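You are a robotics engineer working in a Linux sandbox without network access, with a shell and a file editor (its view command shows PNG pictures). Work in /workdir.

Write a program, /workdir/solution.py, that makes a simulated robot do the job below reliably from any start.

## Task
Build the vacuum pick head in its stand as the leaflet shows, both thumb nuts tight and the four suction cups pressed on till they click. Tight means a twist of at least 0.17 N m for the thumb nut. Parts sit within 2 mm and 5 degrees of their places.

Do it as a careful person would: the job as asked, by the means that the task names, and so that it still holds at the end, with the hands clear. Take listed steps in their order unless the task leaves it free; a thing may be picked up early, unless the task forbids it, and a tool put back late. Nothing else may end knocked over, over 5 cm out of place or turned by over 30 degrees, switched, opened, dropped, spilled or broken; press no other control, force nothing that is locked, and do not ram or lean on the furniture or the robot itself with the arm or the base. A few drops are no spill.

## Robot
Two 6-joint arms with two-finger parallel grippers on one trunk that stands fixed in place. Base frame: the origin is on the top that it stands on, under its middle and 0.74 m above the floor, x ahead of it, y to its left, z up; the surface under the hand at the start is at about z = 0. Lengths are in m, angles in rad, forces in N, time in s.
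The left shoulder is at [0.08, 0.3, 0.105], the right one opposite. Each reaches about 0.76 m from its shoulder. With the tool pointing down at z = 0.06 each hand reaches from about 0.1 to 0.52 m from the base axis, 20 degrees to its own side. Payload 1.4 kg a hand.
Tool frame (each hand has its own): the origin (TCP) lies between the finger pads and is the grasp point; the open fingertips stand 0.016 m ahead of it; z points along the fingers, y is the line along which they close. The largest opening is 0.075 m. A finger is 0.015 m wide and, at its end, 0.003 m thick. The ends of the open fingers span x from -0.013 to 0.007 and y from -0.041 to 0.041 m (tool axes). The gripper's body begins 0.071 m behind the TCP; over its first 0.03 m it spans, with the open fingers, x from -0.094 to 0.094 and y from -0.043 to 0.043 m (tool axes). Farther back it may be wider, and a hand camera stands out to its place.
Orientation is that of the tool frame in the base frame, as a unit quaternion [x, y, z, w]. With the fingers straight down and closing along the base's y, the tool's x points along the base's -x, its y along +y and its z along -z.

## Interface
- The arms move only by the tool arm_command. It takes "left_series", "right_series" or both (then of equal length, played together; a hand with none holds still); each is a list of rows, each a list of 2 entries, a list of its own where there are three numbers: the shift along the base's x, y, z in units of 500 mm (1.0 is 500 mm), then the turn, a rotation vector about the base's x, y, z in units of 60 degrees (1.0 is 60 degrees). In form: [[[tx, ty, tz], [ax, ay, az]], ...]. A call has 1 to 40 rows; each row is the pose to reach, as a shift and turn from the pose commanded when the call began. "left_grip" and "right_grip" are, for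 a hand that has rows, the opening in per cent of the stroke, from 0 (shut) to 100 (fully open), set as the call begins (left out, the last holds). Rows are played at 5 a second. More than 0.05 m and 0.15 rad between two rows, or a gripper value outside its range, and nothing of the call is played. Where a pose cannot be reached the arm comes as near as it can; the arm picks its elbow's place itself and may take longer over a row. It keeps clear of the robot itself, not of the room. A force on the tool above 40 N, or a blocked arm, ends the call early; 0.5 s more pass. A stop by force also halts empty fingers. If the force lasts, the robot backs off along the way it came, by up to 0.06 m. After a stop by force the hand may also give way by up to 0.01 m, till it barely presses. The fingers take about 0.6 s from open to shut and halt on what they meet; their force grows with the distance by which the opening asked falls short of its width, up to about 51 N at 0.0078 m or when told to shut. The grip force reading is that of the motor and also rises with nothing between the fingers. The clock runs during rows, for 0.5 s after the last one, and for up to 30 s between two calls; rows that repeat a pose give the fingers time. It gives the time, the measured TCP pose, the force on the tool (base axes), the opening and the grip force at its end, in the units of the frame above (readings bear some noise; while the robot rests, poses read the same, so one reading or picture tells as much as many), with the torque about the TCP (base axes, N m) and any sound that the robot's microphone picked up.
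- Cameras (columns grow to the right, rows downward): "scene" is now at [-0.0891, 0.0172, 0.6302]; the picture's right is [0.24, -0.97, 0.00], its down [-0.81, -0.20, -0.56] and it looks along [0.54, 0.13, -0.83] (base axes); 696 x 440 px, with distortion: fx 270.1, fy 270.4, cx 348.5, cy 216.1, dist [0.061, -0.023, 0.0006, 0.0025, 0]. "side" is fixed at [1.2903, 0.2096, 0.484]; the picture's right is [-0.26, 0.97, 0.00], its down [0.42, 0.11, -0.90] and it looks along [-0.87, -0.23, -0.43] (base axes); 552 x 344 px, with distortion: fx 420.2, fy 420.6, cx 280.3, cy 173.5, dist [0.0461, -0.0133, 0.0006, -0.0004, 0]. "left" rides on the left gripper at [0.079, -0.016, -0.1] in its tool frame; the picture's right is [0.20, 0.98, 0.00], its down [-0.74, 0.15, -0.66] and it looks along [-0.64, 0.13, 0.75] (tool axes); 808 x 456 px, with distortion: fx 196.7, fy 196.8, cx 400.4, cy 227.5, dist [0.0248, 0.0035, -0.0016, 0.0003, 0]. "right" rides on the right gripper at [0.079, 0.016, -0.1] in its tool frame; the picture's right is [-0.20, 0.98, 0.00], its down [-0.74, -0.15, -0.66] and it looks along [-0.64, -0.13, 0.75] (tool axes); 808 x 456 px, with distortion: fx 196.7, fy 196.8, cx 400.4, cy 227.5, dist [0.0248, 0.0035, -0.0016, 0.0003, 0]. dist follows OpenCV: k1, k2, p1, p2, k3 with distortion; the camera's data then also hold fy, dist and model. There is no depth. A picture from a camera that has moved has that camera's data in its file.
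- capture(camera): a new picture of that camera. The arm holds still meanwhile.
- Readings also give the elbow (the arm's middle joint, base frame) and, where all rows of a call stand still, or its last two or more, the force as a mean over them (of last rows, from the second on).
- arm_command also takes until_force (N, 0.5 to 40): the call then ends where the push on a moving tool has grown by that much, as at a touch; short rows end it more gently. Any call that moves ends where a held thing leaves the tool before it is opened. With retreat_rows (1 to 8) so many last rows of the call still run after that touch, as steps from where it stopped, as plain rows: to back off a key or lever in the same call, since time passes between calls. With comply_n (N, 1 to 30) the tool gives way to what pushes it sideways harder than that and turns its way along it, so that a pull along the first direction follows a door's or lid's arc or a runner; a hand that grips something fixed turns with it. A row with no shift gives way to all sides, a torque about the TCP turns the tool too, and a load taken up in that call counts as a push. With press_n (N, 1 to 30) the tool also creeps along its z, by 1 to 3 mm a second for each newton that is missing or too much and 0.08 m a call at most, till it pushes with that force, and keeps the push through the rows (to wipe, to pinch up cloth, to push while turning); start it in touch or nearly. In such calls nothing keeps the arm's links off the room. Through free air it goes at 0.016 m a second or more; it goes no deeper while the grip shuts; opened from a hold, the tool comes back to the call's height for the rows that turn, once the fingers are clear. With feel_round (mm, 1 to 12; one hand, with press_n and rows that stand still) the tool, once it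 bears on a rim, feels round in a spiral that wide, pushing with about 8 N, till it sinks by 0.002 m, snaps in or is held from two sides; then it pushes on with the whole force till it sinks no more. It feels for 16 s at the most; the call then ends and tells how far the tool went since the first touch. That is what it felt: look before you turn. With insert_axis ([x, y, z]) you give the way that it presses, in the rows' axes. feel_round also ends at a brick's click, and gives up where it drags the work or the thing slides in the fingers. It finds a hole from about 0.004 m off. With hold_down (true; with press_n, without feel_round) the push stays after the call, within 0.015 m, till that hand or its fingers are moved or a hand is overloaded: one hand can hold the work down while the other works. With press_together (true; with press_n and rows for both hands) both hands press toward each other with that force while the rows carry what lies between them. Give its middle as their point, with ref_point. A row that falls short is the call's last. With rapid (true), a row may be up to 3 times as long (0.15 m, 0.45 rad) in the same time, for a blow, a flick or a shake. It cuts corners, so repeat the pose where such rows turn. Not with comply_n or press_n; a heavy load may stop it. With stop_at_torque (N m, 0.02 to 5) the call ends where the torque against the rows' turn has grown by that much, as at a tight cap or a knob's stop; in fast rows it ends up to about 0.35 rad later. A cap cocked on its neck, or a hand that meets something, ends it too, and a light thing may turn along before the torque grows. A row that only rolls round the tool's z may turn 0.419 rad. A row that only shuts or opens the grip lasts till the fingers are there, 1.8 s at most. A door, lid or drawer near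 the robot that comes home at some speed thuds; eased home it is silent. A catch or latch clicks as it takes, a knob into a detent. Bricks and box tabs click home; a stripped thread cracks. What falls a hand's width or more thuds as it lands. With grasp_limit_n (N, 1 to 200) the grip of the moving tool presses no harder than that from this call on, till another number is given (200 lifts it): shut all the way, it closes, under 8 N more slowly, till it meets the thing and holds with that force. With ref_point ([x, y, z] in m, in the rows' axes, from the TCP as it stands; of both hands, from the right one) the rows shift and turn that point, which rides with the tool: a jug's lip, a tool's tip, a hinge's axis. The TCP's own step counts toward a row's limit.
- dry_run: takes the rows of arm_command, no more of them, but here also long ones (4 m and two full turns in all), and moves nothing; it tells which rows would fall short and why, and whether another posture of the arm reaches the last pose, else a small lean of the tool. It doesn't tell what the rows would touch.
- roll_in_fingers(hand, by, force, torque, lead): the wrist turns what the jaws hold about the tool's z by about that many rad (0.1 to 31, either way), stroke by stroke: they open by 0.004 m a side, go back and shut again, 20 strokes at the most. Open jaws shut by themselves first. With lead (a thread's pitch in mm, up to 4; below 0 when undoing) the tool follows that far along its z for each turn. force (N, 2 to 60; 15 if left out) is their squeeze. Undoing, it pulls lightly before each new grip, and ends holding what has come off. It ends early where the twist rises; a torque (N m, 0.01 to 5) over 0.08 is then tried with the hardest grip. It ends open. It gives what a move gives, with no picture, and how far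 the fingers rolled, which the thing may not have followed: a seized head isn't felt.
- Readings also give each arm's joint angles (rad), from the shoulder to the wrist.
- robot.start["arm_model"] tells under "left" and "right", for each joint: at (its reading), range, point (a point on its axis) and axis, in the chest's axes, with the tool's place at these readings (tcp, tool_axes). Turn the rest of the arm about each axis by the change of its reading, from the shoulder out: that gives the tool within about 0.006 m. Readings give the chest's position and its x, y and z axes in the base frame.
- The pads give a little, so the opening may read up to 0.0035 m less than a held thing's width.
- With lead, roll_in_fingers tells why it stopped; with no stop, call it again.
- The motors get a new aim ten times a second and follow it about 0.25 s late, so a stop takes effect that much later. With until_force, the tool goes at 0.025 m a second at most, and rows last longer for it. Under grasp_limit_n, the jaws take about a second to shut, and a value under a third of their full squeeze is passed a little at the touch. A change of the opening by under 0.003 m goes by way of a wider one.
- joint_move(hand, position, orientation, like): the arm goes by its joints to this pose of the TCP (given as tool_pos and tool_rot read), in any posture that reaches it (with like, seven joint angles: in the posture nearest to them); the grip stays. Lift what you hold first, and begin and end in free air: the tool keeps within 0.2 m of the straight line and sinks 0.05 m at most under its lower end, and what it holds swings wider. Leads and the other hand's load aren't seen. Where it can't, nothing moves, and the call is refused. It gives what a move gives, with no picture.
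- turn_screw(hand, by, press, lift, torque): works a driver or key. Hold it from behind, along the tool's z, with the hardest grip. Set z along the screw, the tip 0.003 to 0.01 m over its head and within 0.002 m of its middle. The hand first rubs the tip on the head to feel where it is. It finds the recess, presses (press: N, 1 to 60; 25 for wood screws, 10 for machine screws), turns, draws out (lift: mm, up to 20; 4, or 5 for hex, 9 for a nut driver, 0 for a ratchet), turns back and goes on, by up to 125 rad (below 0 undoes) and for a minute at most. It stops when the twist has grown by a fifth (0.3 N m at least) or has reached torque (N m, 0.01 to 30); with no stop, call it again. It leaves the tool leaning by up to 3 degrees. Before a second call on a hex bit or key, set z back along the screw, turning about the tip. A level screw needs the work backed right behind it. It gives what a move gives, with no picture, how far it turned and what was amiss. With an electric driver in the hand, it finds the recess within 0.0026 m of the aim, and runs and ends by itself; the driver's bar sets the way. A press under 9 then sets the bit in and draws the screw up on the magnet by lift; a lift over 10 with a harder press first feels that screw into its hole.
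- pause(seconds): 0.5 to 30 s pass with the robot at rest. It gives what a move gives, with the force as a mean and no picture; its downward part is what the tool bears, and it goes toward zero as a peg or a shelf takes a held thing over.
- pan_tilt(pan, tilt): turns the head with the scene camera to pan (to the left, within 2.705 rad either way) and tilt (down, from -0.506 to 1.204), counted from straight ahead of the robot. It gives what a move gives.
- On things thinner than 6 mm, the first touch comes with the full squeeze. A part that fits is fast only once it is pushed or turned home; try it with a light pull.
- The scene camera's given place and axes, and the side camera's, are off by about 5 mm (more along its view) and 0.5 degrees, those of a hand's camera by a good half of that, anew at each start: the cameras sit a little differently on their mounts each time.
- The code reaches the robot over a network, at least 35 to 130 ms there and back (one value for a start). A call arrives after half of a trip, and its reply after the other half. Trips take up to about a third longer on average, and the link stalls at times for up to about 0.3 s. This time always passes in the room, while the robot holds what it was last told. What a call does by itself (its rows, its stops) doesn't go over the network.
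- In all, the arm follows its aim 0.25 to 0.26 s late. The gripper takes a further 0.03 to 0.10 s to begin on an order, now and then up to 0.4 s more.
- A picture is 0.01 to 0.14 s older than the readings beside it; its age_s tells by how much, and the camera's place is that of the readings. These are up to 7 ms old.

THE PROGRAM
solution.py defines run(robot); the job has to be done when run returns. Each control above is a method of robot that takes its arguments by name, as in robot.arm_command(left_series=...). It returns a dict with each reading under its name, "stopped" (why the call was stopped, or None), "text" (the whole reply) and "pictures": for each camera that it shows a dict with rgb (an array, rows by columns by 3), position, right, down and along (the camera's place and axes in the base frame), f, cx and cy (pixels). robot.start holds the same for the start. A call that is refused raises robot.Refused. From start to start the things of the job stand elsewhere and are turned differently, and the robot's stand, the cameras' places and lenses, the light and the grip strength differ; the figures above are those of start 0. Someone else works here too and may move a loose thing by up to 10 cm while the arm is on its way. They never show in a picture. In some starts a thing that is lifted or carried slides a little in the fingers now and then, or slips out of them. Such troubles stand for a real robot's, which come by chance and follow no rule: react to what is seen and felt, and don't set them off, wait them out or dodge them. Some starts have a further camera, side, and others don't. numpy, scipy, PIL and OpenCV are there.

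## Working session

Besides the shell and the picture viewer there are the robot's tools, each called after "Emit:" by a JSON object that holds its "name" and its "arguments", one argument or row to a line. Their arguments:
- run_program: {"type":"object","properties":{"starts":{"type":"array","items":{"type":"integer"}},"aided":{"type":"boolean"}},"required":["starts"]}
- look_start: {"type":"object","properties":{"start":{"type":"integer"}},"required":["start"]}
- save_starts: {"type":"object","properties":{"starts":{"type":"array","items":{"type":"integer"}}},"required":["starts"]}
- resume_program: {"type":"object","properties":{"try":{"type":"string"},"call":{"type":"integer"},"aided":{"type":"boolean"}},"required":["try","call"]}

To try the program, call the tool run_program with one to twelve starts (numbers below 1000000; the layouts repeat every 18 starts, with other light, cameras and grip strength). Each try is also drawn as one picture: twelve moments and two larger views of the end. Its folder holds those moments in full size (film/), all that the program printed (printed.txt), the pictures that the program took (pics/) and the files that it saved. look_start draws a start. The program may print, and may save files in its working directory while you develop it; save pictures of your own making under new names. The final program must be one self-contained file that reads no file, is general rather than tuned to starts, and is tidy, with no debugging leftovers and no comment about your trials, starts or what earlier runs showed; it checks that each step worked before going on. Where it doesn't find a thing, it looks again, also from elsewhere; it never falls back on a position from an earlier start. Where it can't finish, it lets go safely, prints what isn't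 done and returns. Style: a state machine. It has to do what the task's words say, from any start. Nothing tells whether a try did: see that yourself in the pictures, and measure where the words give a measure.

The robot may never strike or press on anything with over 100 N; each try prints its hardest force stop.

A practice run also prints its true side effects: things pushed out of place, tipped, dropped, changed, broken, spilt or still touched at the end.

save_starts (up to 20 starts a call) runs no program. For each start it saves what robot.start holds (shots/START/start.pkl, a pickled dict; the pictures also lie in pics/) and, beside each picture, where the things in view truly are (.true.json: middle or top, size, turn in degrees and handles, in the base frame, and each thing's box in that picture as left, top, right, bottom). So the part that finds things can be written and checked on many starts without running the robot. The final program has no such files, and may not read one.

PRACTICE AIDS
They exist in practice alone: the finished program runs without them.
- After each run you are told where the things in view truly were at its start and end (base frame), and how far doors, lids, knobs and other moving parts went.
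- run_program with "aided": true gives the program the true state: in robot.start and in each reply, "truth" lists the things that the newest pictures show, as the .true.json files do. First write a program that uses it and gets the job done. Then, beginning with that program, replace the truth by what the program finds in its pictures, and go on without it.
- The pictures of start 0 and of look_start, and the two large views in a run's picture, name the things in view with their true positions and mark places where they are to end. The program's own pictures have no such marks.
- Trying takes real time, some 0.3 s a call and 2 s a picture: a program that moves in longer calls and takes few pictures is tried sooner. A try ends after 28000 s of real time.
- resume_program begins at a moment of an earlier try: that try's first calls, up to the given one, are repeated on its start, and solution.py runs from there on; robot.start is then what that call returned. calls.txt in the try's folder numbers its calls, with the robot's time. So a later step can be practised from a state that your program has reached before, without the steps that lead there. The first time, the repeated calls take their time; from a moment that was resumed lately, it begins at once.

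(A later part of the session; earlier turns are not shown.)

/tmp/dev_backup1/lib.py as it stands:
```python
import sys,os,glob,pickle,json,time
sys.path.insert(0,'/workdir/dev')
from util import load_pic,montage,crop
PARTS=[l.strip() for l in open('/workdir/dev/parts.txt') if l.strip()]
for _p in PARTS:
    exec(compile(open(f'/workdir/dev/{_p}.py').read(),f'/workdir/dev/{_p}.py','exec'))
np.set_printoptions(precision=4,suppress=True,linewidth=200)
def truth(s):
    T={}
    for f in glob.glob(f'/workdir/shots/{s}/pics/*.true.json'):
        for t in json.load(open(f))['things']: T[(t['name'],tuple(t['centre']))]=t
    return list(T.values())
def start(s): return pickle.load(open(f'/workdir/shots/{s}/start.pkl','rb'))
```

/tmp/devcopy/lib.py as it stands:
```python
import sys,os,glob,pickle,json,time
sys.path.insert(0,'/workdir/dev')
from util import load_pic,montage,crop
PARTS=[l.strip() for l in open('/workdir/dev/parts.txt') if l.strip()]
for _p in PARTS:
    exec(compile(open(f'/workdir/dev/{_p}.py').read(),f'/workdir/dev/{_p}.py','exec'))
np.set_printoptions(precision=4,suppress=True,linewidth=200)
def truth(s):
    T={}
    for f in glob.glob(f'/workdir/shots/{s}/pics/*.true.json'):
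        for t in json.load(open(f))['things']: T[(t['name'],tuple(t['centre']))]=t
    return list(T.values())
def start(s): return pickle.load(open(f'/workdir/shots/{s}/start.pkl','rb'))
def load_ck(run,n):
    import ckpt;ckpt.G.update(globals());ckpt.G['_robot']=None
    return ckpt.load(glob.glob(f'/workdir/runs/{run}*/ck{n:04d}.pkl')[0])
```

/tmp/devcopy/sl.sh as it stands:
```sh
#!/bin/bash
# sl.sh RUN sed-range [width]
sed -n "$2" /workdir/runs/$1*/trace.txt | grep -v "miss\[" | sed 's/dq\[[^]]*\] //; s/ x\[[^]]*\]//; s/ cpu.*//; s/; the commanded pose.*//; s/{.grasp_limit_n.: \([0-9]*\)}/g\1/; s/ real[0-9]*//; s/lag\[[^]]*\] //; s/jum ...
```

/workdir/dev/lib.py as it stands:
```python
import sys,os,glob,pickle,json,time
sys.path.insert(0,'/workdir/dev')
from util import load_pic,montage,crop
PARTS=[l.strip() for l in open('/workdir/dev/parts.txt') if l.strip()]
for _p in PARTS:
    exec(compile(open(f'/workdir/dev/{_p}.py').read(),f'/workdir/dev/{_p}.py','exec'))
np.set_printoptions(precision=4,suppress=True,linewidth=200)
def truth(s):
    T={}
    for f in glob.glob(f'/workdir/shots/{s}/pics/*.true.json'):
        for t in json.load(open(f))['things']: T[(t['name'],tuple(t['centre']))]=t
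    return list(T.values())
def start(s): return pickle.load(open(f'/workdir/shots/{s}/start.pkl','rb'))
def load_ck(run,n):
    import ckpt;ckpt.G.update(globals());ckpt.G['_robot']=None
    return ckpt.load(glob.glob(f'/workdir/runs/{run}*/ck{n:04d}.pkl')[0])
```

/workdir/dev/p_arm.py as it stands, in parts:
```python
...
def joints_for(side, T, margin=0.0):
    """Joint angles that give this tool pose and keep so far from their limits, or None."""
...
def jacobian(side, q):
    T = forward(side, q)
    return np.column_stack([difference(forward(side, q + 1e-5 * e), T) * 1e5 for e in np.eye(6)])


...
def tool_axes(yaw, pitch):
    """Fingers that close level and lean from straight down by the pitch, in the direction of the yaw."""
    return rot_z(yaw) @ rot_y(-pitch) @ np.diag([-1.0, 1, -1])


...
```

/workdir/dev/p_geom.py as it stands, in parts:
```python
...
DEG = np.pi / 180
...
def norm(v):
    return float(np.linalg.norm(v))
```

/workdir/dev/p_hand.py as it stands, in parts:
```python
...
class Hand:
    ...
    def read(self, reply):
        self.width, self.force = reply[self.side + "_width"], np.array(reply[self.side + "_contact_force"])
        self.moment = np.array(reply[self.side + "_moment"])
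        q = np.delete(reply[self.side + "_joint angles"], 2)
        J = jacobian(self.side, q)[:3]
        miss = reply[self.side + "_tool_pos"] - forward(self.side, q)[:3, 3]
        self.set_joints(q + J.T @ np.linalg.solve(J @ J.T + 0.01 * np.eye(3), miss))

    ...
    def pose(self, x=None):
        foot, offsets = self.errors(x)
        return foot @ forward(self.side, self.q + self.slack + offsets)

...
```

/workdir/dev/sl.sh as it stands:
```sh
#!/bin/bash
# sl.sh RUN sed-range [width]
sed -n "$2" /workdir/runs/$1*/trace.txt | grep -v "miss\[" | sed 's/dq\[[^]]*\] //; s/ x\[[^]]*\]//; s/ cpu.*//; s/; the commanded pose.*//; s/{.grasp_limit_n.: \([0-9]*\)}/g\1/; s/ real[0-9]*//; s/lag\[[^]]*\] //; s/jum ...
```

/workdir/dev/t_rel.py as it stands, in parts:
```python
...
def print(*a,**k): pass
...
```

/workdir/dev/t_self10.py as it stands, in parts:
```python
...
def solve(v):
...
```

```bash
cd /workdir/dev; ./sl.sh 027_start208 '739,900p' 170
```

```text
=== bring #371 t752
  #372 t761 l n34 p[605.6 53.0 126.3] F[11 -4 2] w22.8
  #373 LOOK l True sup0.82 z5.6  pl0.8 st0.9 st0.9 st0.8 ba0.9 nu0.8
      held nut s0.76 at[611.6 49.4 103.7] yaw-8.4 true[608 56 111] yaw-126.0 tilt2 err[3.7 -6.7 0.7]
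  #374 t763 l n3 p[605.5 51.3 118.5] F[9 -4 2] w22.8
  #375 LOOK l True sup0.83 z3.3  pl0.9 st0.9 st0.9 st0.9 ba0.9 nu0.8
      held nut s0.85 at[610.8 46.9 98.4] yaw-8.7 true[607 53 105] yaw-126.0 tilt2 err[3.8 -6.1 1.4]
=== insert #375 t763
  #376 t765 l n2 p[605.9 50.7 117.7] F[-1 1 2] w22.8
      nudge[-2.2 -1.5 1.2] -> [-1.4 -0.3 0.3] [0.0 0.3 0.1]
  #377 LOOK l True sup0.81 z2.7  pl0.8 st0.9 st0.8 st0.8 ba0.8 nu0.8
      held nut s0.81 at[611.4 47.8 98.6] yaw-8.2 true[608 54 106] yaw-125.0 tilt2 err[3.5 -6.2 0.6]
  #378 t767 l n2 p[607.9 50.7 116.6] F[1 -1 2] w22.8
      nudge[-1.6 -0.5 2.4] -> [0.3 -0.1 0.3] [0.2 -0.2 0.1]
  #379 t768 l n2 p[607.3 51.4 113.5] F[0 -1 4] w22.8
   push 0 0.0 [7.2]
  #380 t769 l n2 p[607.3 51.6 113.6] F[6 -3 8] w22.8
   push 0 0.0 [7.3]
  #381 t770 l n2 p[607.0 51.6 112.7] F[1 -0 9] w22.8
   push 2 0.0 [6.4]
  #382 t771 l n2 p[606.5 51.8 112.1] F[1 0 11] w22.8
   push 4 0.0 [5.8]
  #383 LOOK l True sup0.82 z2.3  pl0.8 st1.0 st0.9 st0.8 ba0.8 nu0.9
      held nut s0.88 at[612.3 48.3 93.2] yaw-8.4 true[610 54 100] yaw-126.0 tilt2 err[2.2 -5.7 1.2]
  depth [7.]
  #384 t773 l n3 p[606.7 51.7 109.2] F[-11 4 -6] w22.8
  #385 LOOK l True sup0.82 z4.0  pl0.8 st1.0 st0.9 st0.8 ba0.9 nu0.8
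      held nut s0.80 at[610.6 49.0 85.8] yaw-8.6 true[608 55 94] yaw-126.0 tilt0 err[2.8 -6.1 -0.2]
  spot [ 0.3 -0.3  0. ]
  #386 t776 l n2 p[605.8 51.9 108.9] F[4 -1 -2] w22.8
      nudge[-2.8 1.0 -11.4] -> [-3.1 1.8 -10.0] [1.2 1.6 -0.2]
  #387 LOOK l True sup0.80 z6.0  pl0.8 st1.0 st0.8 st0.8 ba0.7 nu0.7
      held nut s0.73 at[610.4 49.4 87.1] yaw-8.3 true[608 55 97] yaw-126.0 tilt1 err[2.7 -5.8 -1.9]
  #388 t778 l n2 p[610.6 49.6 125.3] F[4 -2 -1] w22.8
      nudge[-3.0 1.3 -9.1] -> [2.4 -1.0 7.7] [-0.1 -0.4 0.3]
  #389 t779 l n2 p[610.1 49.9 120.5] F[-8 4 -3] w22.8
      nudge[2.4 -1.0 7.7] -> [1.7 -0.6 2.8] [0.2 0.3 0.3]
  #390 t780 l n2 p[607.6 51.3 116.6] F[-10 3 -3] w22.8
      nudge[1.7 -0.6 2.8] -> [-1.1 0.9 -1.2] [0.6 1.3 0.3]
  #391 LOOK l True sup0.78 z2.3  pl0.8 st0.9 st0.8 st0.8 ba0.8 nu0.8
      held nut s0.79 at[611.9 48.3 96.5] yaw-7.9 true[610 54 105] yaw-125.0 tilt2 err[2.1 -5.8 -0.5]
  #392 t782 l n2 p[607.9 50.9 118.0] F[-6 3 -1] w22.8
      nudge[-1.5 0.2 0.3] -> [-1.2 0.6 0.3] [0.6 1.3 0.4]
  #393 t783 l n2 p[608.0 50.9 118.2] F[-9 3 -3] w22.8
      nudge[-1.2 0.6 0.3] -> [-1.0 0.6 0.5] [0.7 1.2 0.4]
  #394 t784 l n2 p[608.7 50.7 119.1] F[-11 6 -3] w22.8
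      nudge[-1.0 0.6 0.5] -> [-0.2 0.3 1.4] [0.6 1.1 0.4]
  #395 t785 l n2 p[608.6 51.1 114.9] F[11 -5 3] w22.8
   push 0 0.0 [7.3]
  #396 t786 l n2 p[612.0 49.7 113.9] F[3 -1 5] w22.8
   push 0 0.0 [6.5]
  #397 t787 l n2 p[611.3 48.6 113.0] F[3 -0 6] w22.8
   push 2 0.0 [5.6]
  #398 t788 l n2 p[611.4 49.4 112.6] F[3 -2 8] w22.8
   push 4 0.0 [5.1]
  #399 LOOK l True sup0.82 z2.8  pl0.8 st1.0 st0.9 st0.7 ba0.9 nu0.9
      held nut s0.93 at[617.4 45.4 93.0] yaw-8.5 true[615 51 101] yaw-126.0 tilt4 err[2.3 -5.5 0.0]
  depth [6.9]
  #400 t790 l n4 p[608.5 51.6 117.3] F[-0 -1 -3] w22.8
  #401 LOOK l True sup0.81 z4.1  pl0.9 st1.0 st0.8 st0.8 ba0.8 nu0.7
      held nut s0.75 at[611.8 48.8 95.8] yaw-8.0 true[610 55 102] yaw-126.0 tilt2 err[1.5 -6.0 1.8]
  spot [0. 0. 0.]
  #402 t794 l n2 p[609.2 50.8 115.7] F[-10 4 -3] w22.8
      nudge[-1.3 0.5 -1.4] -> [-0.1 0.4 -1.1] [-0.5 -1.6 0.4]
  #403 LOOK l True sup0.82 z2.2  pl0.8 st0.9 st0.8 st0.8 ba0.9 nu0.7
      held nut s0.75 at[612.4 48.5 96.5] yaw-8.0 true[611 54 103] yaw-126.0 tilt2 err[1.1 -5.4 1.5]
  #404 t795 l n2 p[612.0 50.0 114.2] F[-11 5 -4] w22.8
   push 0 0.0 [8.4]
  #405 t796 l n2 p[611.1 49.9 114.4] F[4 -2 4] w22.8
   push 0 0.0 [8.6]
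  #406 t797 l n2 p[610.8 50.1 113.1] F[2 -1 6] w22.8
   push 2 0.0 [7.3]
  #407 t798 l n2 p[611.0 49.6 113.3] F[-2 2 4] w22.8
   push 2 0.0 [7.5]
  #408 t800 l n2 p[611.0 50.0 112.8] F[-3 2 6] w22.8
   push 4 0.0 [7.]
  #409 LOOK l True sup0.81 z1.8  pl0.8 st0.9 st0.8 st0.8 ba0.9 nu0.8
      held nut s0.77 at[614.7 46.9 94.3] yaw-8.3 true[614 53 101] yaw-126.0 tilt1 err[0.6 -5.9 1.3]
  depth [8.2]
  #410 t802 l n3 p[611.6 49.8 120.4] F[-4 2 -0] w22.8
  #411 LOOK l True sup0.81 z2.2  pl0.8 st0.9 st0.9 st0.8 ba0.8 nu0.8
      held nut s0.75 at[614.4 48.3 99.6] yaw-8.6 true[613 54 106] yaw-126.0 tilt1 err[1.4 -5.7 1.6]
  spot [-1.1 -0.3  0. ]
  #412 t804 l n2 p[607.7 50.4 116.6] F[-9 4 -3] w22.8
      nudge[2.4 0.3 2.5] -> [-1.9 0.6 -0.4] [0.3 1.1 -0.2]
  #413 LOOK l True sup0.81 z1.4  pl0.8 st0.9 st0.9 st0.7 ba0.8 nu0.8
      held nut s0.80 at[609.8 48.1 96.8] yaw-8.5 true[609 54 103] yaw-126.0 tilt2 err[1.0 -5.9 1.8]
  #414 t806 l n2 p[608.1 50.5 113.5] F[-10 5 -2] w22.8
      nudge[-2.2 0.1 0.7] -> [-1.6 0.7 -2.5] [0.2 1.3 0.0]
  #415 t807 l n2 p[607.9 50.6 114.7] F[1 -0 -2] w22.8
      nudge[-1.6 0.7 -2.5] -> [-1.7 0.8 -1.3] [0.2 1.1 -0.1]
  #416 t808 l n2 p[609.2 50.2 115.7] F[2 -1 -1] w22.8
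      nudge[-1.7 0.8 -1.3] -> [-0.3 0.3 -0.3] [0.1 0.7 -0.1]
  #417 t809 l n2 p[611.8 49.6 115.0] F[12 -5 4] w22.8
   push 0 0.0 [9.1]
  #418 t810 l n2 p[611.3 49.9 114.3] F[10 -4 4] w22.8
   push 2 0.0 [8.4]
  #419 t811 l n2 p[611.0 49.9 113.8] F[11 -3 6] w22.8
   push 4 0.0 [8.]
  #420 LOOK l True sup0.81 z1.8  pl0.8 st0.9 st0.9 st0.7 ba0.9 nu0.8
      held nut s0.77 at[615.3 47.5 94.4] yaw-8.1 true[614 53 101] yaw-126.0 tilt1 err[1.1 -5.4 1.4]
  depth [8.2]
  #421 t813 l n3 p[610.5 48.7 120.1] F[-8 4 -2] w22.8
  #422 LOOK l True sup0.82 z1.7  pl0.8 st0.9 st0.9 st0.8 ba0.9 nu0.8
      held nut s0.79 at[612.8 46.8 99.9] yaw-8.3 true[612 53 107] yaw-126.0 tilt1 err[0.8 -6.2 0.9]
  spot [-0.8 -0.3  0. ]
  #423 t815 l n2 p[609.9 49.3 119.0] F[-8 4 -2] w22.8
      nudge[0.6 -1.3 2.7] -> [0.5 -0.5 2.0] [0.2 -0.0 0.2]
  #424 LOOK l True sup0.83 z2.0  pl0.8 st0.8 st0.9 st0.8 ba0.9 nu0.7
      held nut s0.68 at[612.7 47.3 98.7] yaw-8.2 true[611 53 104] yaw-126.0 tilt2 err[1.7 -5.7 2.7]
  #425 t819 l n2 p[608.6 49.7 114.8] F[-4 2 -0] w22.8
      nudge[0.4 -0.8 2.5] -> [-1.0 0.1 -1.2] [0.7 0.5 -0.0]
  #426 t820 l n2 p[609.7 49.4 115.6] F[-7 4 -2] w22.8
      nudge[-1.0 0.1 -1.2] -> [0.2 -0.2 -0.4] [0.7 0.2 -0.2]
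  #427 t821 l n2 p[611.8 48.8 115.3] F[12 -6 2] w22.8
   push 0 0.0 [9.3]
  #428 t822 l n2 p[611.3 48.8 114.6] F[10 -5 4] w22.8
   push 2 0.0 [8.6]
  #429 t823 l n2 p[610.9 48.9 114.0] F[10 -5 6] w22.8
   push 4 0.0 [8.]
  #430 LOOK l True sup0.81 z2.3  pl0.8 st0.9 st0.9 st0.8 ba0.9 nu0.8
      held nut s0.79 at[614.3 45.3 94.4] yaw-8.3 true[613 51 101] yaw-126.0 tilt1 err[1.2 -5.6 1.4]
  depth [8.2]
  #431 t825 l n3 p[609.6 50.0 118.6] F[-11 4 -3] w22.8
  #432 LOOK l True sup0.82 z2.5  pl0.8 st0.9 st0.9 st0.7 ba0.9 nu0.8
      held nut s0.80 at[611.2 48.2 98.0] yaw-8.6 true[610 54 105] yaw-126.0 tilt2 err[1.2 -5.9 1.0]
  spot [0.  1.1 0. ]
  #433 t827 l n2 p[610.0 51.1 117.0] F[-10 4 -2] w22.8
      nudge[-1.9 -1.3 0.9] -> [-0.5 0.3 -0.1] [0.5 -0.0 0.6]
  #434 LOOK l True sup0.81 z1.4  pl0.9 st0.9 st0.9 st0.8 ba0.9 nu0.8
      held nut s0.79 at[612.6 49.7 97.1] yaw-7.7 true[612 55 104] yaw-125.0 tilt2 err[0.6 -5.4 1.1]
  #435 t829 l n2 p[611.0 50.5 115.5] F[11 -5 2] w22.8
   push 0 0.0 [9.4]
  #436 t830 l n2 p[614.0 49.5 113.7] F[5 -3 4] w22.8
   push 0 0.0 [7.7]
  #437 t831 l n2 p[614.2 49.4 113.5] F[-2 -0 2] w22.8
   push 0 0.0 [7.5]
  #438 t832 l n2 p[613.9 49.7 113.2] F[3 -2 4] w22.8
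   push 2 0.0 [7.2]
  #439 t833 l n2 p[613.6 49.5 112.4] F[0 0 7] w22.8
   push 4 0.0 [6.4]
  #440 LOOK l True sup0.83 z2.4  pl0.8 st0.9 st0.8 st0.8 ba0.9 nu0.8
      held nut s0.81 at[617.5 46.6 94.2] yaw-8.3 true[617 52 101] yaw-126.0 tilt1 err[0.3 -5.3 1.2]
  depth [8.1]
  #441 t835 l n3 p[609.7 51.7 118.2] F[-9 4 -3] w22.8
  #442 LOOK l True sup0.81 z2.6  pl0.9 st0.8 st0.9 st0.7 ba0.8 nu0.8
      held nut s0.80 at[611.6 50.7 97.3] yaw-8.4 true[611 56 104] yaw-126.0 tilt2 err[0.6 -5.3 1.3]
  spot [-1.6  0.3  0. ]
  #443 t837 l n2 p[609.6 51.2 117.6] F[-7 2 -2] w22.8
      nudge[0.2 2.1 0.2] -> [0.4 1.0 0.6] [0.0 0.3 -0.0]
  #444 LOOK l True sup0.83 z1.5  pl0.8 st0.8 st1.0 st0.8 ba0.9 nu0.8
      held nut s0.82 at[611.6 48.8 98.0] yaw-8.4 true[611 54 105] yaw-126.0 tilt2 err[0.7 -5.2 1.0]
  #445 t839 l n2 p[610.2 50.7 114.7] F[12 -4 3] w22.8
   push 0 0.0 [8.8]
  #446 t840 l n2 p[611.0 50.1 113.6] F[-1 0 4] w22.8
```

```bash
cd /workdir/dev; sed -n '747,956p' /workdir/runs/027_start208/trace.txt | grep -B1 "   push" | grep -v "^--" | sed 's/ w22.*//' | paste - - | cut -c1-150; python3 - <<'EOF'
exec(open('/workdir/dev/lib.py').read())
T=pose(tool_axes(np.arctan2(-.25,.55),50*DEG),(0.61,0.05,0.115))
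q=joints_for('left',T);print(q)
J=jacobian('left',q);np.set_printoptions(precision=3,suppress=True);print(J);print(np.linalg.solve(J,[0,0,-.004,0,0,0])*1000)
EOF
```

```text
  #379 t768 l n2 p[607.3 51.4 113.5] dq[-1 1 8 -3 -4 3] lag[-6 22 18 -30 -15 12] F[0 -1 4]	   push 0 0.0 [7.2]
  #380 t769 l n2 p[607.3 51.6 113.6] dq[-1 -2 5 -5 -3 6] lag[-4 11 26 -38 -12 8] F[6 -3 8]	   push 0 0.0 [7.3]
  #381 t770 l n2 p[607.0 51.6 112.7] dq[1 -5 14 -11 -2 -7] lag[-1 42 21 7 -9 -5] F[1 -0 9]	   push 2 0.0 [6.4]
  #382 t771 l n2 p[606.5 51.8 112.1] dq[3 -0 1 2 0 -0] lag[2 55 31 35 -9 -8] F[1 0 11]	   push 4 0.0 [5.8]
  #395 t785 l n2 p[608.6 51.1 114.9] dq[-2 -23 71 -67 -10 -5] lag[-5 -31 9 -22 -10 -7] F[11 -5 3]	   push 0 0.0 [7.3]
  #396 t786 l n2 p[612.0 49.7 113.9] dq[4 1 15 -34 1 5] lag[3 20 10 -2 2 12] F[3 -1 5]	   push 0 0.0 [6.5]
  #397 t787 l n2 p[611.3 48.6 113.0] dq[3 1 2 -1 6 5] lag[4 33 21 61 8 10] F[3 -0 6]	   push 2 0.0 [5.6]
  #398 t788 l n2 p[611.4 49.4 112.6] dq[-6 1 -0 1 -7 -10] lag[-2 46 33 86 -7 -8] F[3 -2 8]	   push 4 0.0 [5.1]
  #404 t795 l n2 p[612.0 50.0 114.2] dq[-3 44 -82 63 -12 -11] lag[-6 19 -19 18 -13 -5] F[-11 5 -4]	   push 0 0.0 [8.4]
  #405 t796 l n2 p[611.1 49.9 114.4] dq[0 -5 8 -4 -3 2] lag[-1 4 15 -19 -9 16] F[4 -2 4]	   push 0 0.0 [8.6]
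  #406 t797 l n2 p[610.8 50.1 113.1] dq[2 1 1 1 5 5] lag[1 36 21 42 9 12] F[2 -1 6]	   push 2 0.0 [7.3]
  #407 t798 l n2 p[611.0 49.6 113.3] dq[2 2 -3 1 0 -0] lag[4 34 30 6 10 4] F[-2 2 4]	   push 2 0.0 [7.5]
  #408 t800 l n2 p[611.0 50.0 112.8] dq[0 -0 2 -0 2 -1] lag[2 47 36 39 9 -2] F[-3 2 6]	   push 4 0.0 [7.]
  #417 t809 l n2 p[611.8 49.6 115.0] dq[1 -17 47 -54 5 2] lag[7 -35 20 -21 12 14] F[12 -5 4]	   push 0 0.0 [9.1]
  #418 t810 l n2 p[611.3 49.9 114.3] dq[0 0 1 3 2 2] lag[7 -19 31 35 12 12] F[10 -4 4]	   push 2 0.0 [8.4]
  #419 t811 l n2 p[611.0 49.9 113.8] dq[1 -6 15 -12 4 2] lag[6 4 28 47 8 12] F[11 -3 6]	   push 4 0.0 [8.]
  #427 t821 l n2 p[611.8 48.8 115.3] dq[-5 -15 40 -46 -7 14] lag[-4 -35 22 -19 -14 12] F[12 -6 2]	   push 0 0.0 [9.3]
  #428 t822 l n2 p[611.3 48.8 114.6] dq[-0 0 0 2 -3 -10] lag[-5 -18 31 39 -10 -5] F[10 -5 4]	   push 2 0.0 [8.6]
  #429 t823 l n2 p[610.9 48.9 114.0] dq[0 -6 14 -10 5 9] lag[-5 4 29 52 4 9] F[10 -5 6]	   push 4 0.0 [8.]
  #435 t829 l n2 p[611.0 50.5 115.5] dq[-5 -9 28 -29 -22 -12] lag[-6 -30 12 -22 -10 -9] F[11 -5 2]	   push 0 0.0 [9.4]
  #436 t830 l n2 p[614.0 49.5 113.7] dq[0 1 14 -28 3 -2] lag[-6 19 7 -0 8 -8] F[5 -3 4]	   push 0 0.0 [7.7]
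  #437 t831 l n2 p[614.2 49.4 113.5] dq[0 1 -2 0 -0 0] lag[-2 17 17 26 12 13] F[-2 -0 2]	   push 0 0.0 [7.5]
  #438 t832 l n2 p[613.9 49.7 113.2] dq[1 -1 2 0 2 4] lag[-0 17 24 52 10 8] F[3 -2 4]	   push 2 0.0 [7.2]
  #439 t833 l n2 p[613.6 49.5 112.4] dq[4 1 -0 2 2 0] lag[-1 43 34 77 9 12] F[0 0 7]	   push 4 0.0 [6.4]
  #445 t839 l n2 p[610.2 50.7 114.7] dq[5 -14 44 -40 13 -4] lag[5 -28 3 -12 5 -7] F[12 -4 3]	   push 0 0.0 [8.8]
  #446 t840 l n2 p[611.0 50.1 113.6] dq[1 6 -7 1 -4 -3] lag[5 16 25 -26 -16 -9] F[-1 0 4]	   push 0 0.0 [7.6]
  #447 t841 l n2 p[611.2 50.0 114.8] dq[-0 -4 6 -6 -1 -2] lag[5 -32 26 -25 -15 -7] F[5 -2 -0]	   push 0 0.0 [8.9]
  #448 t843 l n2 p[610.5 49.0 113.2] dq[1 3 -1 2 -2 2] lag[4 30 28 39 -13 12] F[1 0 6]	   push 2 0.0 [7.2]
  #449 t844 l n2 p[610.6 49.0 113.9] dq[-4 -3 4 -4 -0 3] lag[-4 -15 32 7 -12 11] F[10 -3 6]	   push 2 0.0 [8.]
  #450 t845 l n2 p[611.2 50.2 112.3] dq[-3 6 -7 6 0 2] lag[-4 40 44 60 -11 10] F[-8 2 4]	   push 4 0.0 [6.4]
  #451 t846 l n2 p[611.1 49.4 113.4] dq[5 -4 5 -5 -0 2] lag[3 -1 47 33 -9 1] F[1 0 3]	   push 4 0.0 [7.4]
  #466 t861 l n2 p[611.0 49.5 114.5] dq[1 -28 69 -72 4 4] lag[5 -34 22 -27 6 9] F[13 -4 2]	   push 0 0.0 [8.6]
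  #467 t862 l n2 p[610.6 49.5 113.5] dq[0 -1 5 -3 -4 -7] lag[5 -15 27 35 -13 -6] F[8 -3 3]	   push 2 0.0 [7.6]
  #468 t863 l n2 p[610.4 49.7 112.8] dq[0 -3 8 -6 -0 -2] lag[3 22 32 65 -14 -6] F[3 -1 5]	   push 4 0.0 [6.9]
[ 0.4266  0.7303  1.0747  0.4639  1.5708 -0.    ]
[[-0.25   0.009 -0.17  -0.171  0.069 -0.018]
 [-0.55  -0.004  0.077  0.078  0.151 -0.04 ]
 [ 0.    -0.584 -0.408 -0.156  0.     0.   ]
 [ 0.     0.414  0.414  0.414  0.585 -0.697]
 [ 0.     0.91   0.91   0.91  -0.266  0.317]
 [-1.     0.    -0.    -0.     0.766  0.643]]
[ -0.     -0.122  16.065 -15.943   0.     -0.   ]
```

```bash
cd /workdir/dev; cat > t_push.py <<'EOF'
import re,sys,glob,numpy as np
from collections import defaultdict
R=defaultdict(list)
for d in sorted(glob.glob(f'/workdir/runs/{sys.argv[1]}*')):
    try: L=open(d+'/trace.txt').read().split('\n')
    except: continue
    kind='';pit=0;P=None;prevP=None;first=True;jump=np.zeros(3)
    for i,l in enumerate(L):
        if l.startswith('carry'): kind=l.split()[1];pit=int(re.search(r'\] (-?\d+)',l).group(1))
        m=re.search(r' p\[([^\]]*)\] dq\[([^\]]*)\]',l)
        if m: prevP=None if P is None else P+jump;P=np.array(m.group(1).split(),float);dq=np.array(m.group(2).split(),float);jump=np.zeros(3)
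        m=re.search(r'jump\[([^\]]*)\]',l)
        if m: jump=jump+np.array(m.group(1).split(),float)
        if l.startswith(('=== insert','  spot')): first=True
        if l.startswith('   push') and first:
            first=False;R[kind,pit>=35].append(np.r_[np.linalg.norm((P-prevP)[:2]),(P-prevP)[2],np.abs(dq).max()])
for k,v in sorted(R.items()):
    v=np.array(v);print(k,len(v),'drift med %.1f p90 %.1f max %.1f'%(np.median(v[:,0]),np.percentile(v[:,0],90),v[:,0].max()),'dz %.1f+-%.1f'%(v[:,1].mean(),v[:,1].std()),'dq med %.0f'%np.median(v[:,2]))
EOF
python3 t_push.py 027
```

```text
('bar', False) 3 drift med 1.0 p90 1.9 max 2.1 dz -5.3+-0.4 dq med 28
('bar', True) 11 drift med 0.8 p90 1.9 max 2.1 dz -4.6+-0.9 dq med 27
('cup', False) 27 drift med 0.9 p90 1.6 max 2.4 dz -4.2+-1.0 dq med 41
('cup', True) 14 drift med 0.9 p90 1.6 max 1.9 dz -3.9+-1.6 dq med 24
('nut', False) 20 drift med 0.9 p90 1.4 max 1.7 dz -4.0+-1.8 dq med 28
('nut', True) 22 drift med 1.4 p90 2.6 max 3.2 dz -2.7+-2.0 dq med 43
('plate', False) 4 drift med 0.6 p90 1.1 max 1.3 dz -6.3+-0.9 dq med 41
('plate', True) 7 drift med 1.1 p90 1.3 max 1.4 dz -6.6+-1.1 dq med 32
('stem', False) 31 drift med 0.9 p90 1.7 max 2.6 dz -3.9+-1.1 dq med 34
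('stem', True) 18 drift med 0.7 p90 1.4 max 2.3 dz -4.2+-1.2 dq med 28
```

```bash
cd /workdir/dev; cat t_slides.py; python3 t_slides.py 027; python3 t_slides.py 026; python3 t_slides.py 025
```

```text
import re,glob,sys
for f in sorted(glob.glob(f'/workdir/runs/{sys.argv[1]}*/trace.txt')):
    out=[];seen=False;n=0;state=''
    for l in open(f):
        if l.startswith('=== '): state=l.split()[1]
        if l.startswith('=== take'): seen=False;n+=1
        m=re.search(r'held (\w+) s([\d.]+) .* x\[([^]]*)\](.*err\[([^]]*)\])?',l)
        if m and not seen:
            x=[float(a) for a in m.group(3).split()];e=[float(a) for a in m.group(5).split()] if m.group(5) else [0,0,0]
            if abs(x[2]-e[2])>3.5: seen=True;out.append(f'{m.group(1)}@{state}:{x[2]:.0f}/{e[2]:.0f}')
        if l.startswith('=== miss'): out.append('MISS')
    if n: print(f.split('/')[-2],n,' '.join(out))
027_start198 12 
027_start199 12 plate@bring:-11/-5
027_start200 8 stem@take:-13/2
027_start205 12 
027_start206 12 
027_start207 12 
027_start208 8 
027_start209 12 stem@take:-13/-0 stem@take:-16/1 plate@bring:-3/2
027_start210 12 cup@bring:0/16 cup@bring:-0/17 cup@insert:-1/12
027_start212 12 
027_start214 12 
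025_start180 10 
025_start181 12 
025_start182 12 bar@bring:-7/2
025_start183 12 stem@take:-6/11
025_start186 1 bar@bring:-6/2
025_start187 6 
025_start189 7 stem@take:-5/1
025_start191 12 stem@take:-10/0 plate@bring:-3/2
025_start193 12 
025_start194 6 
```

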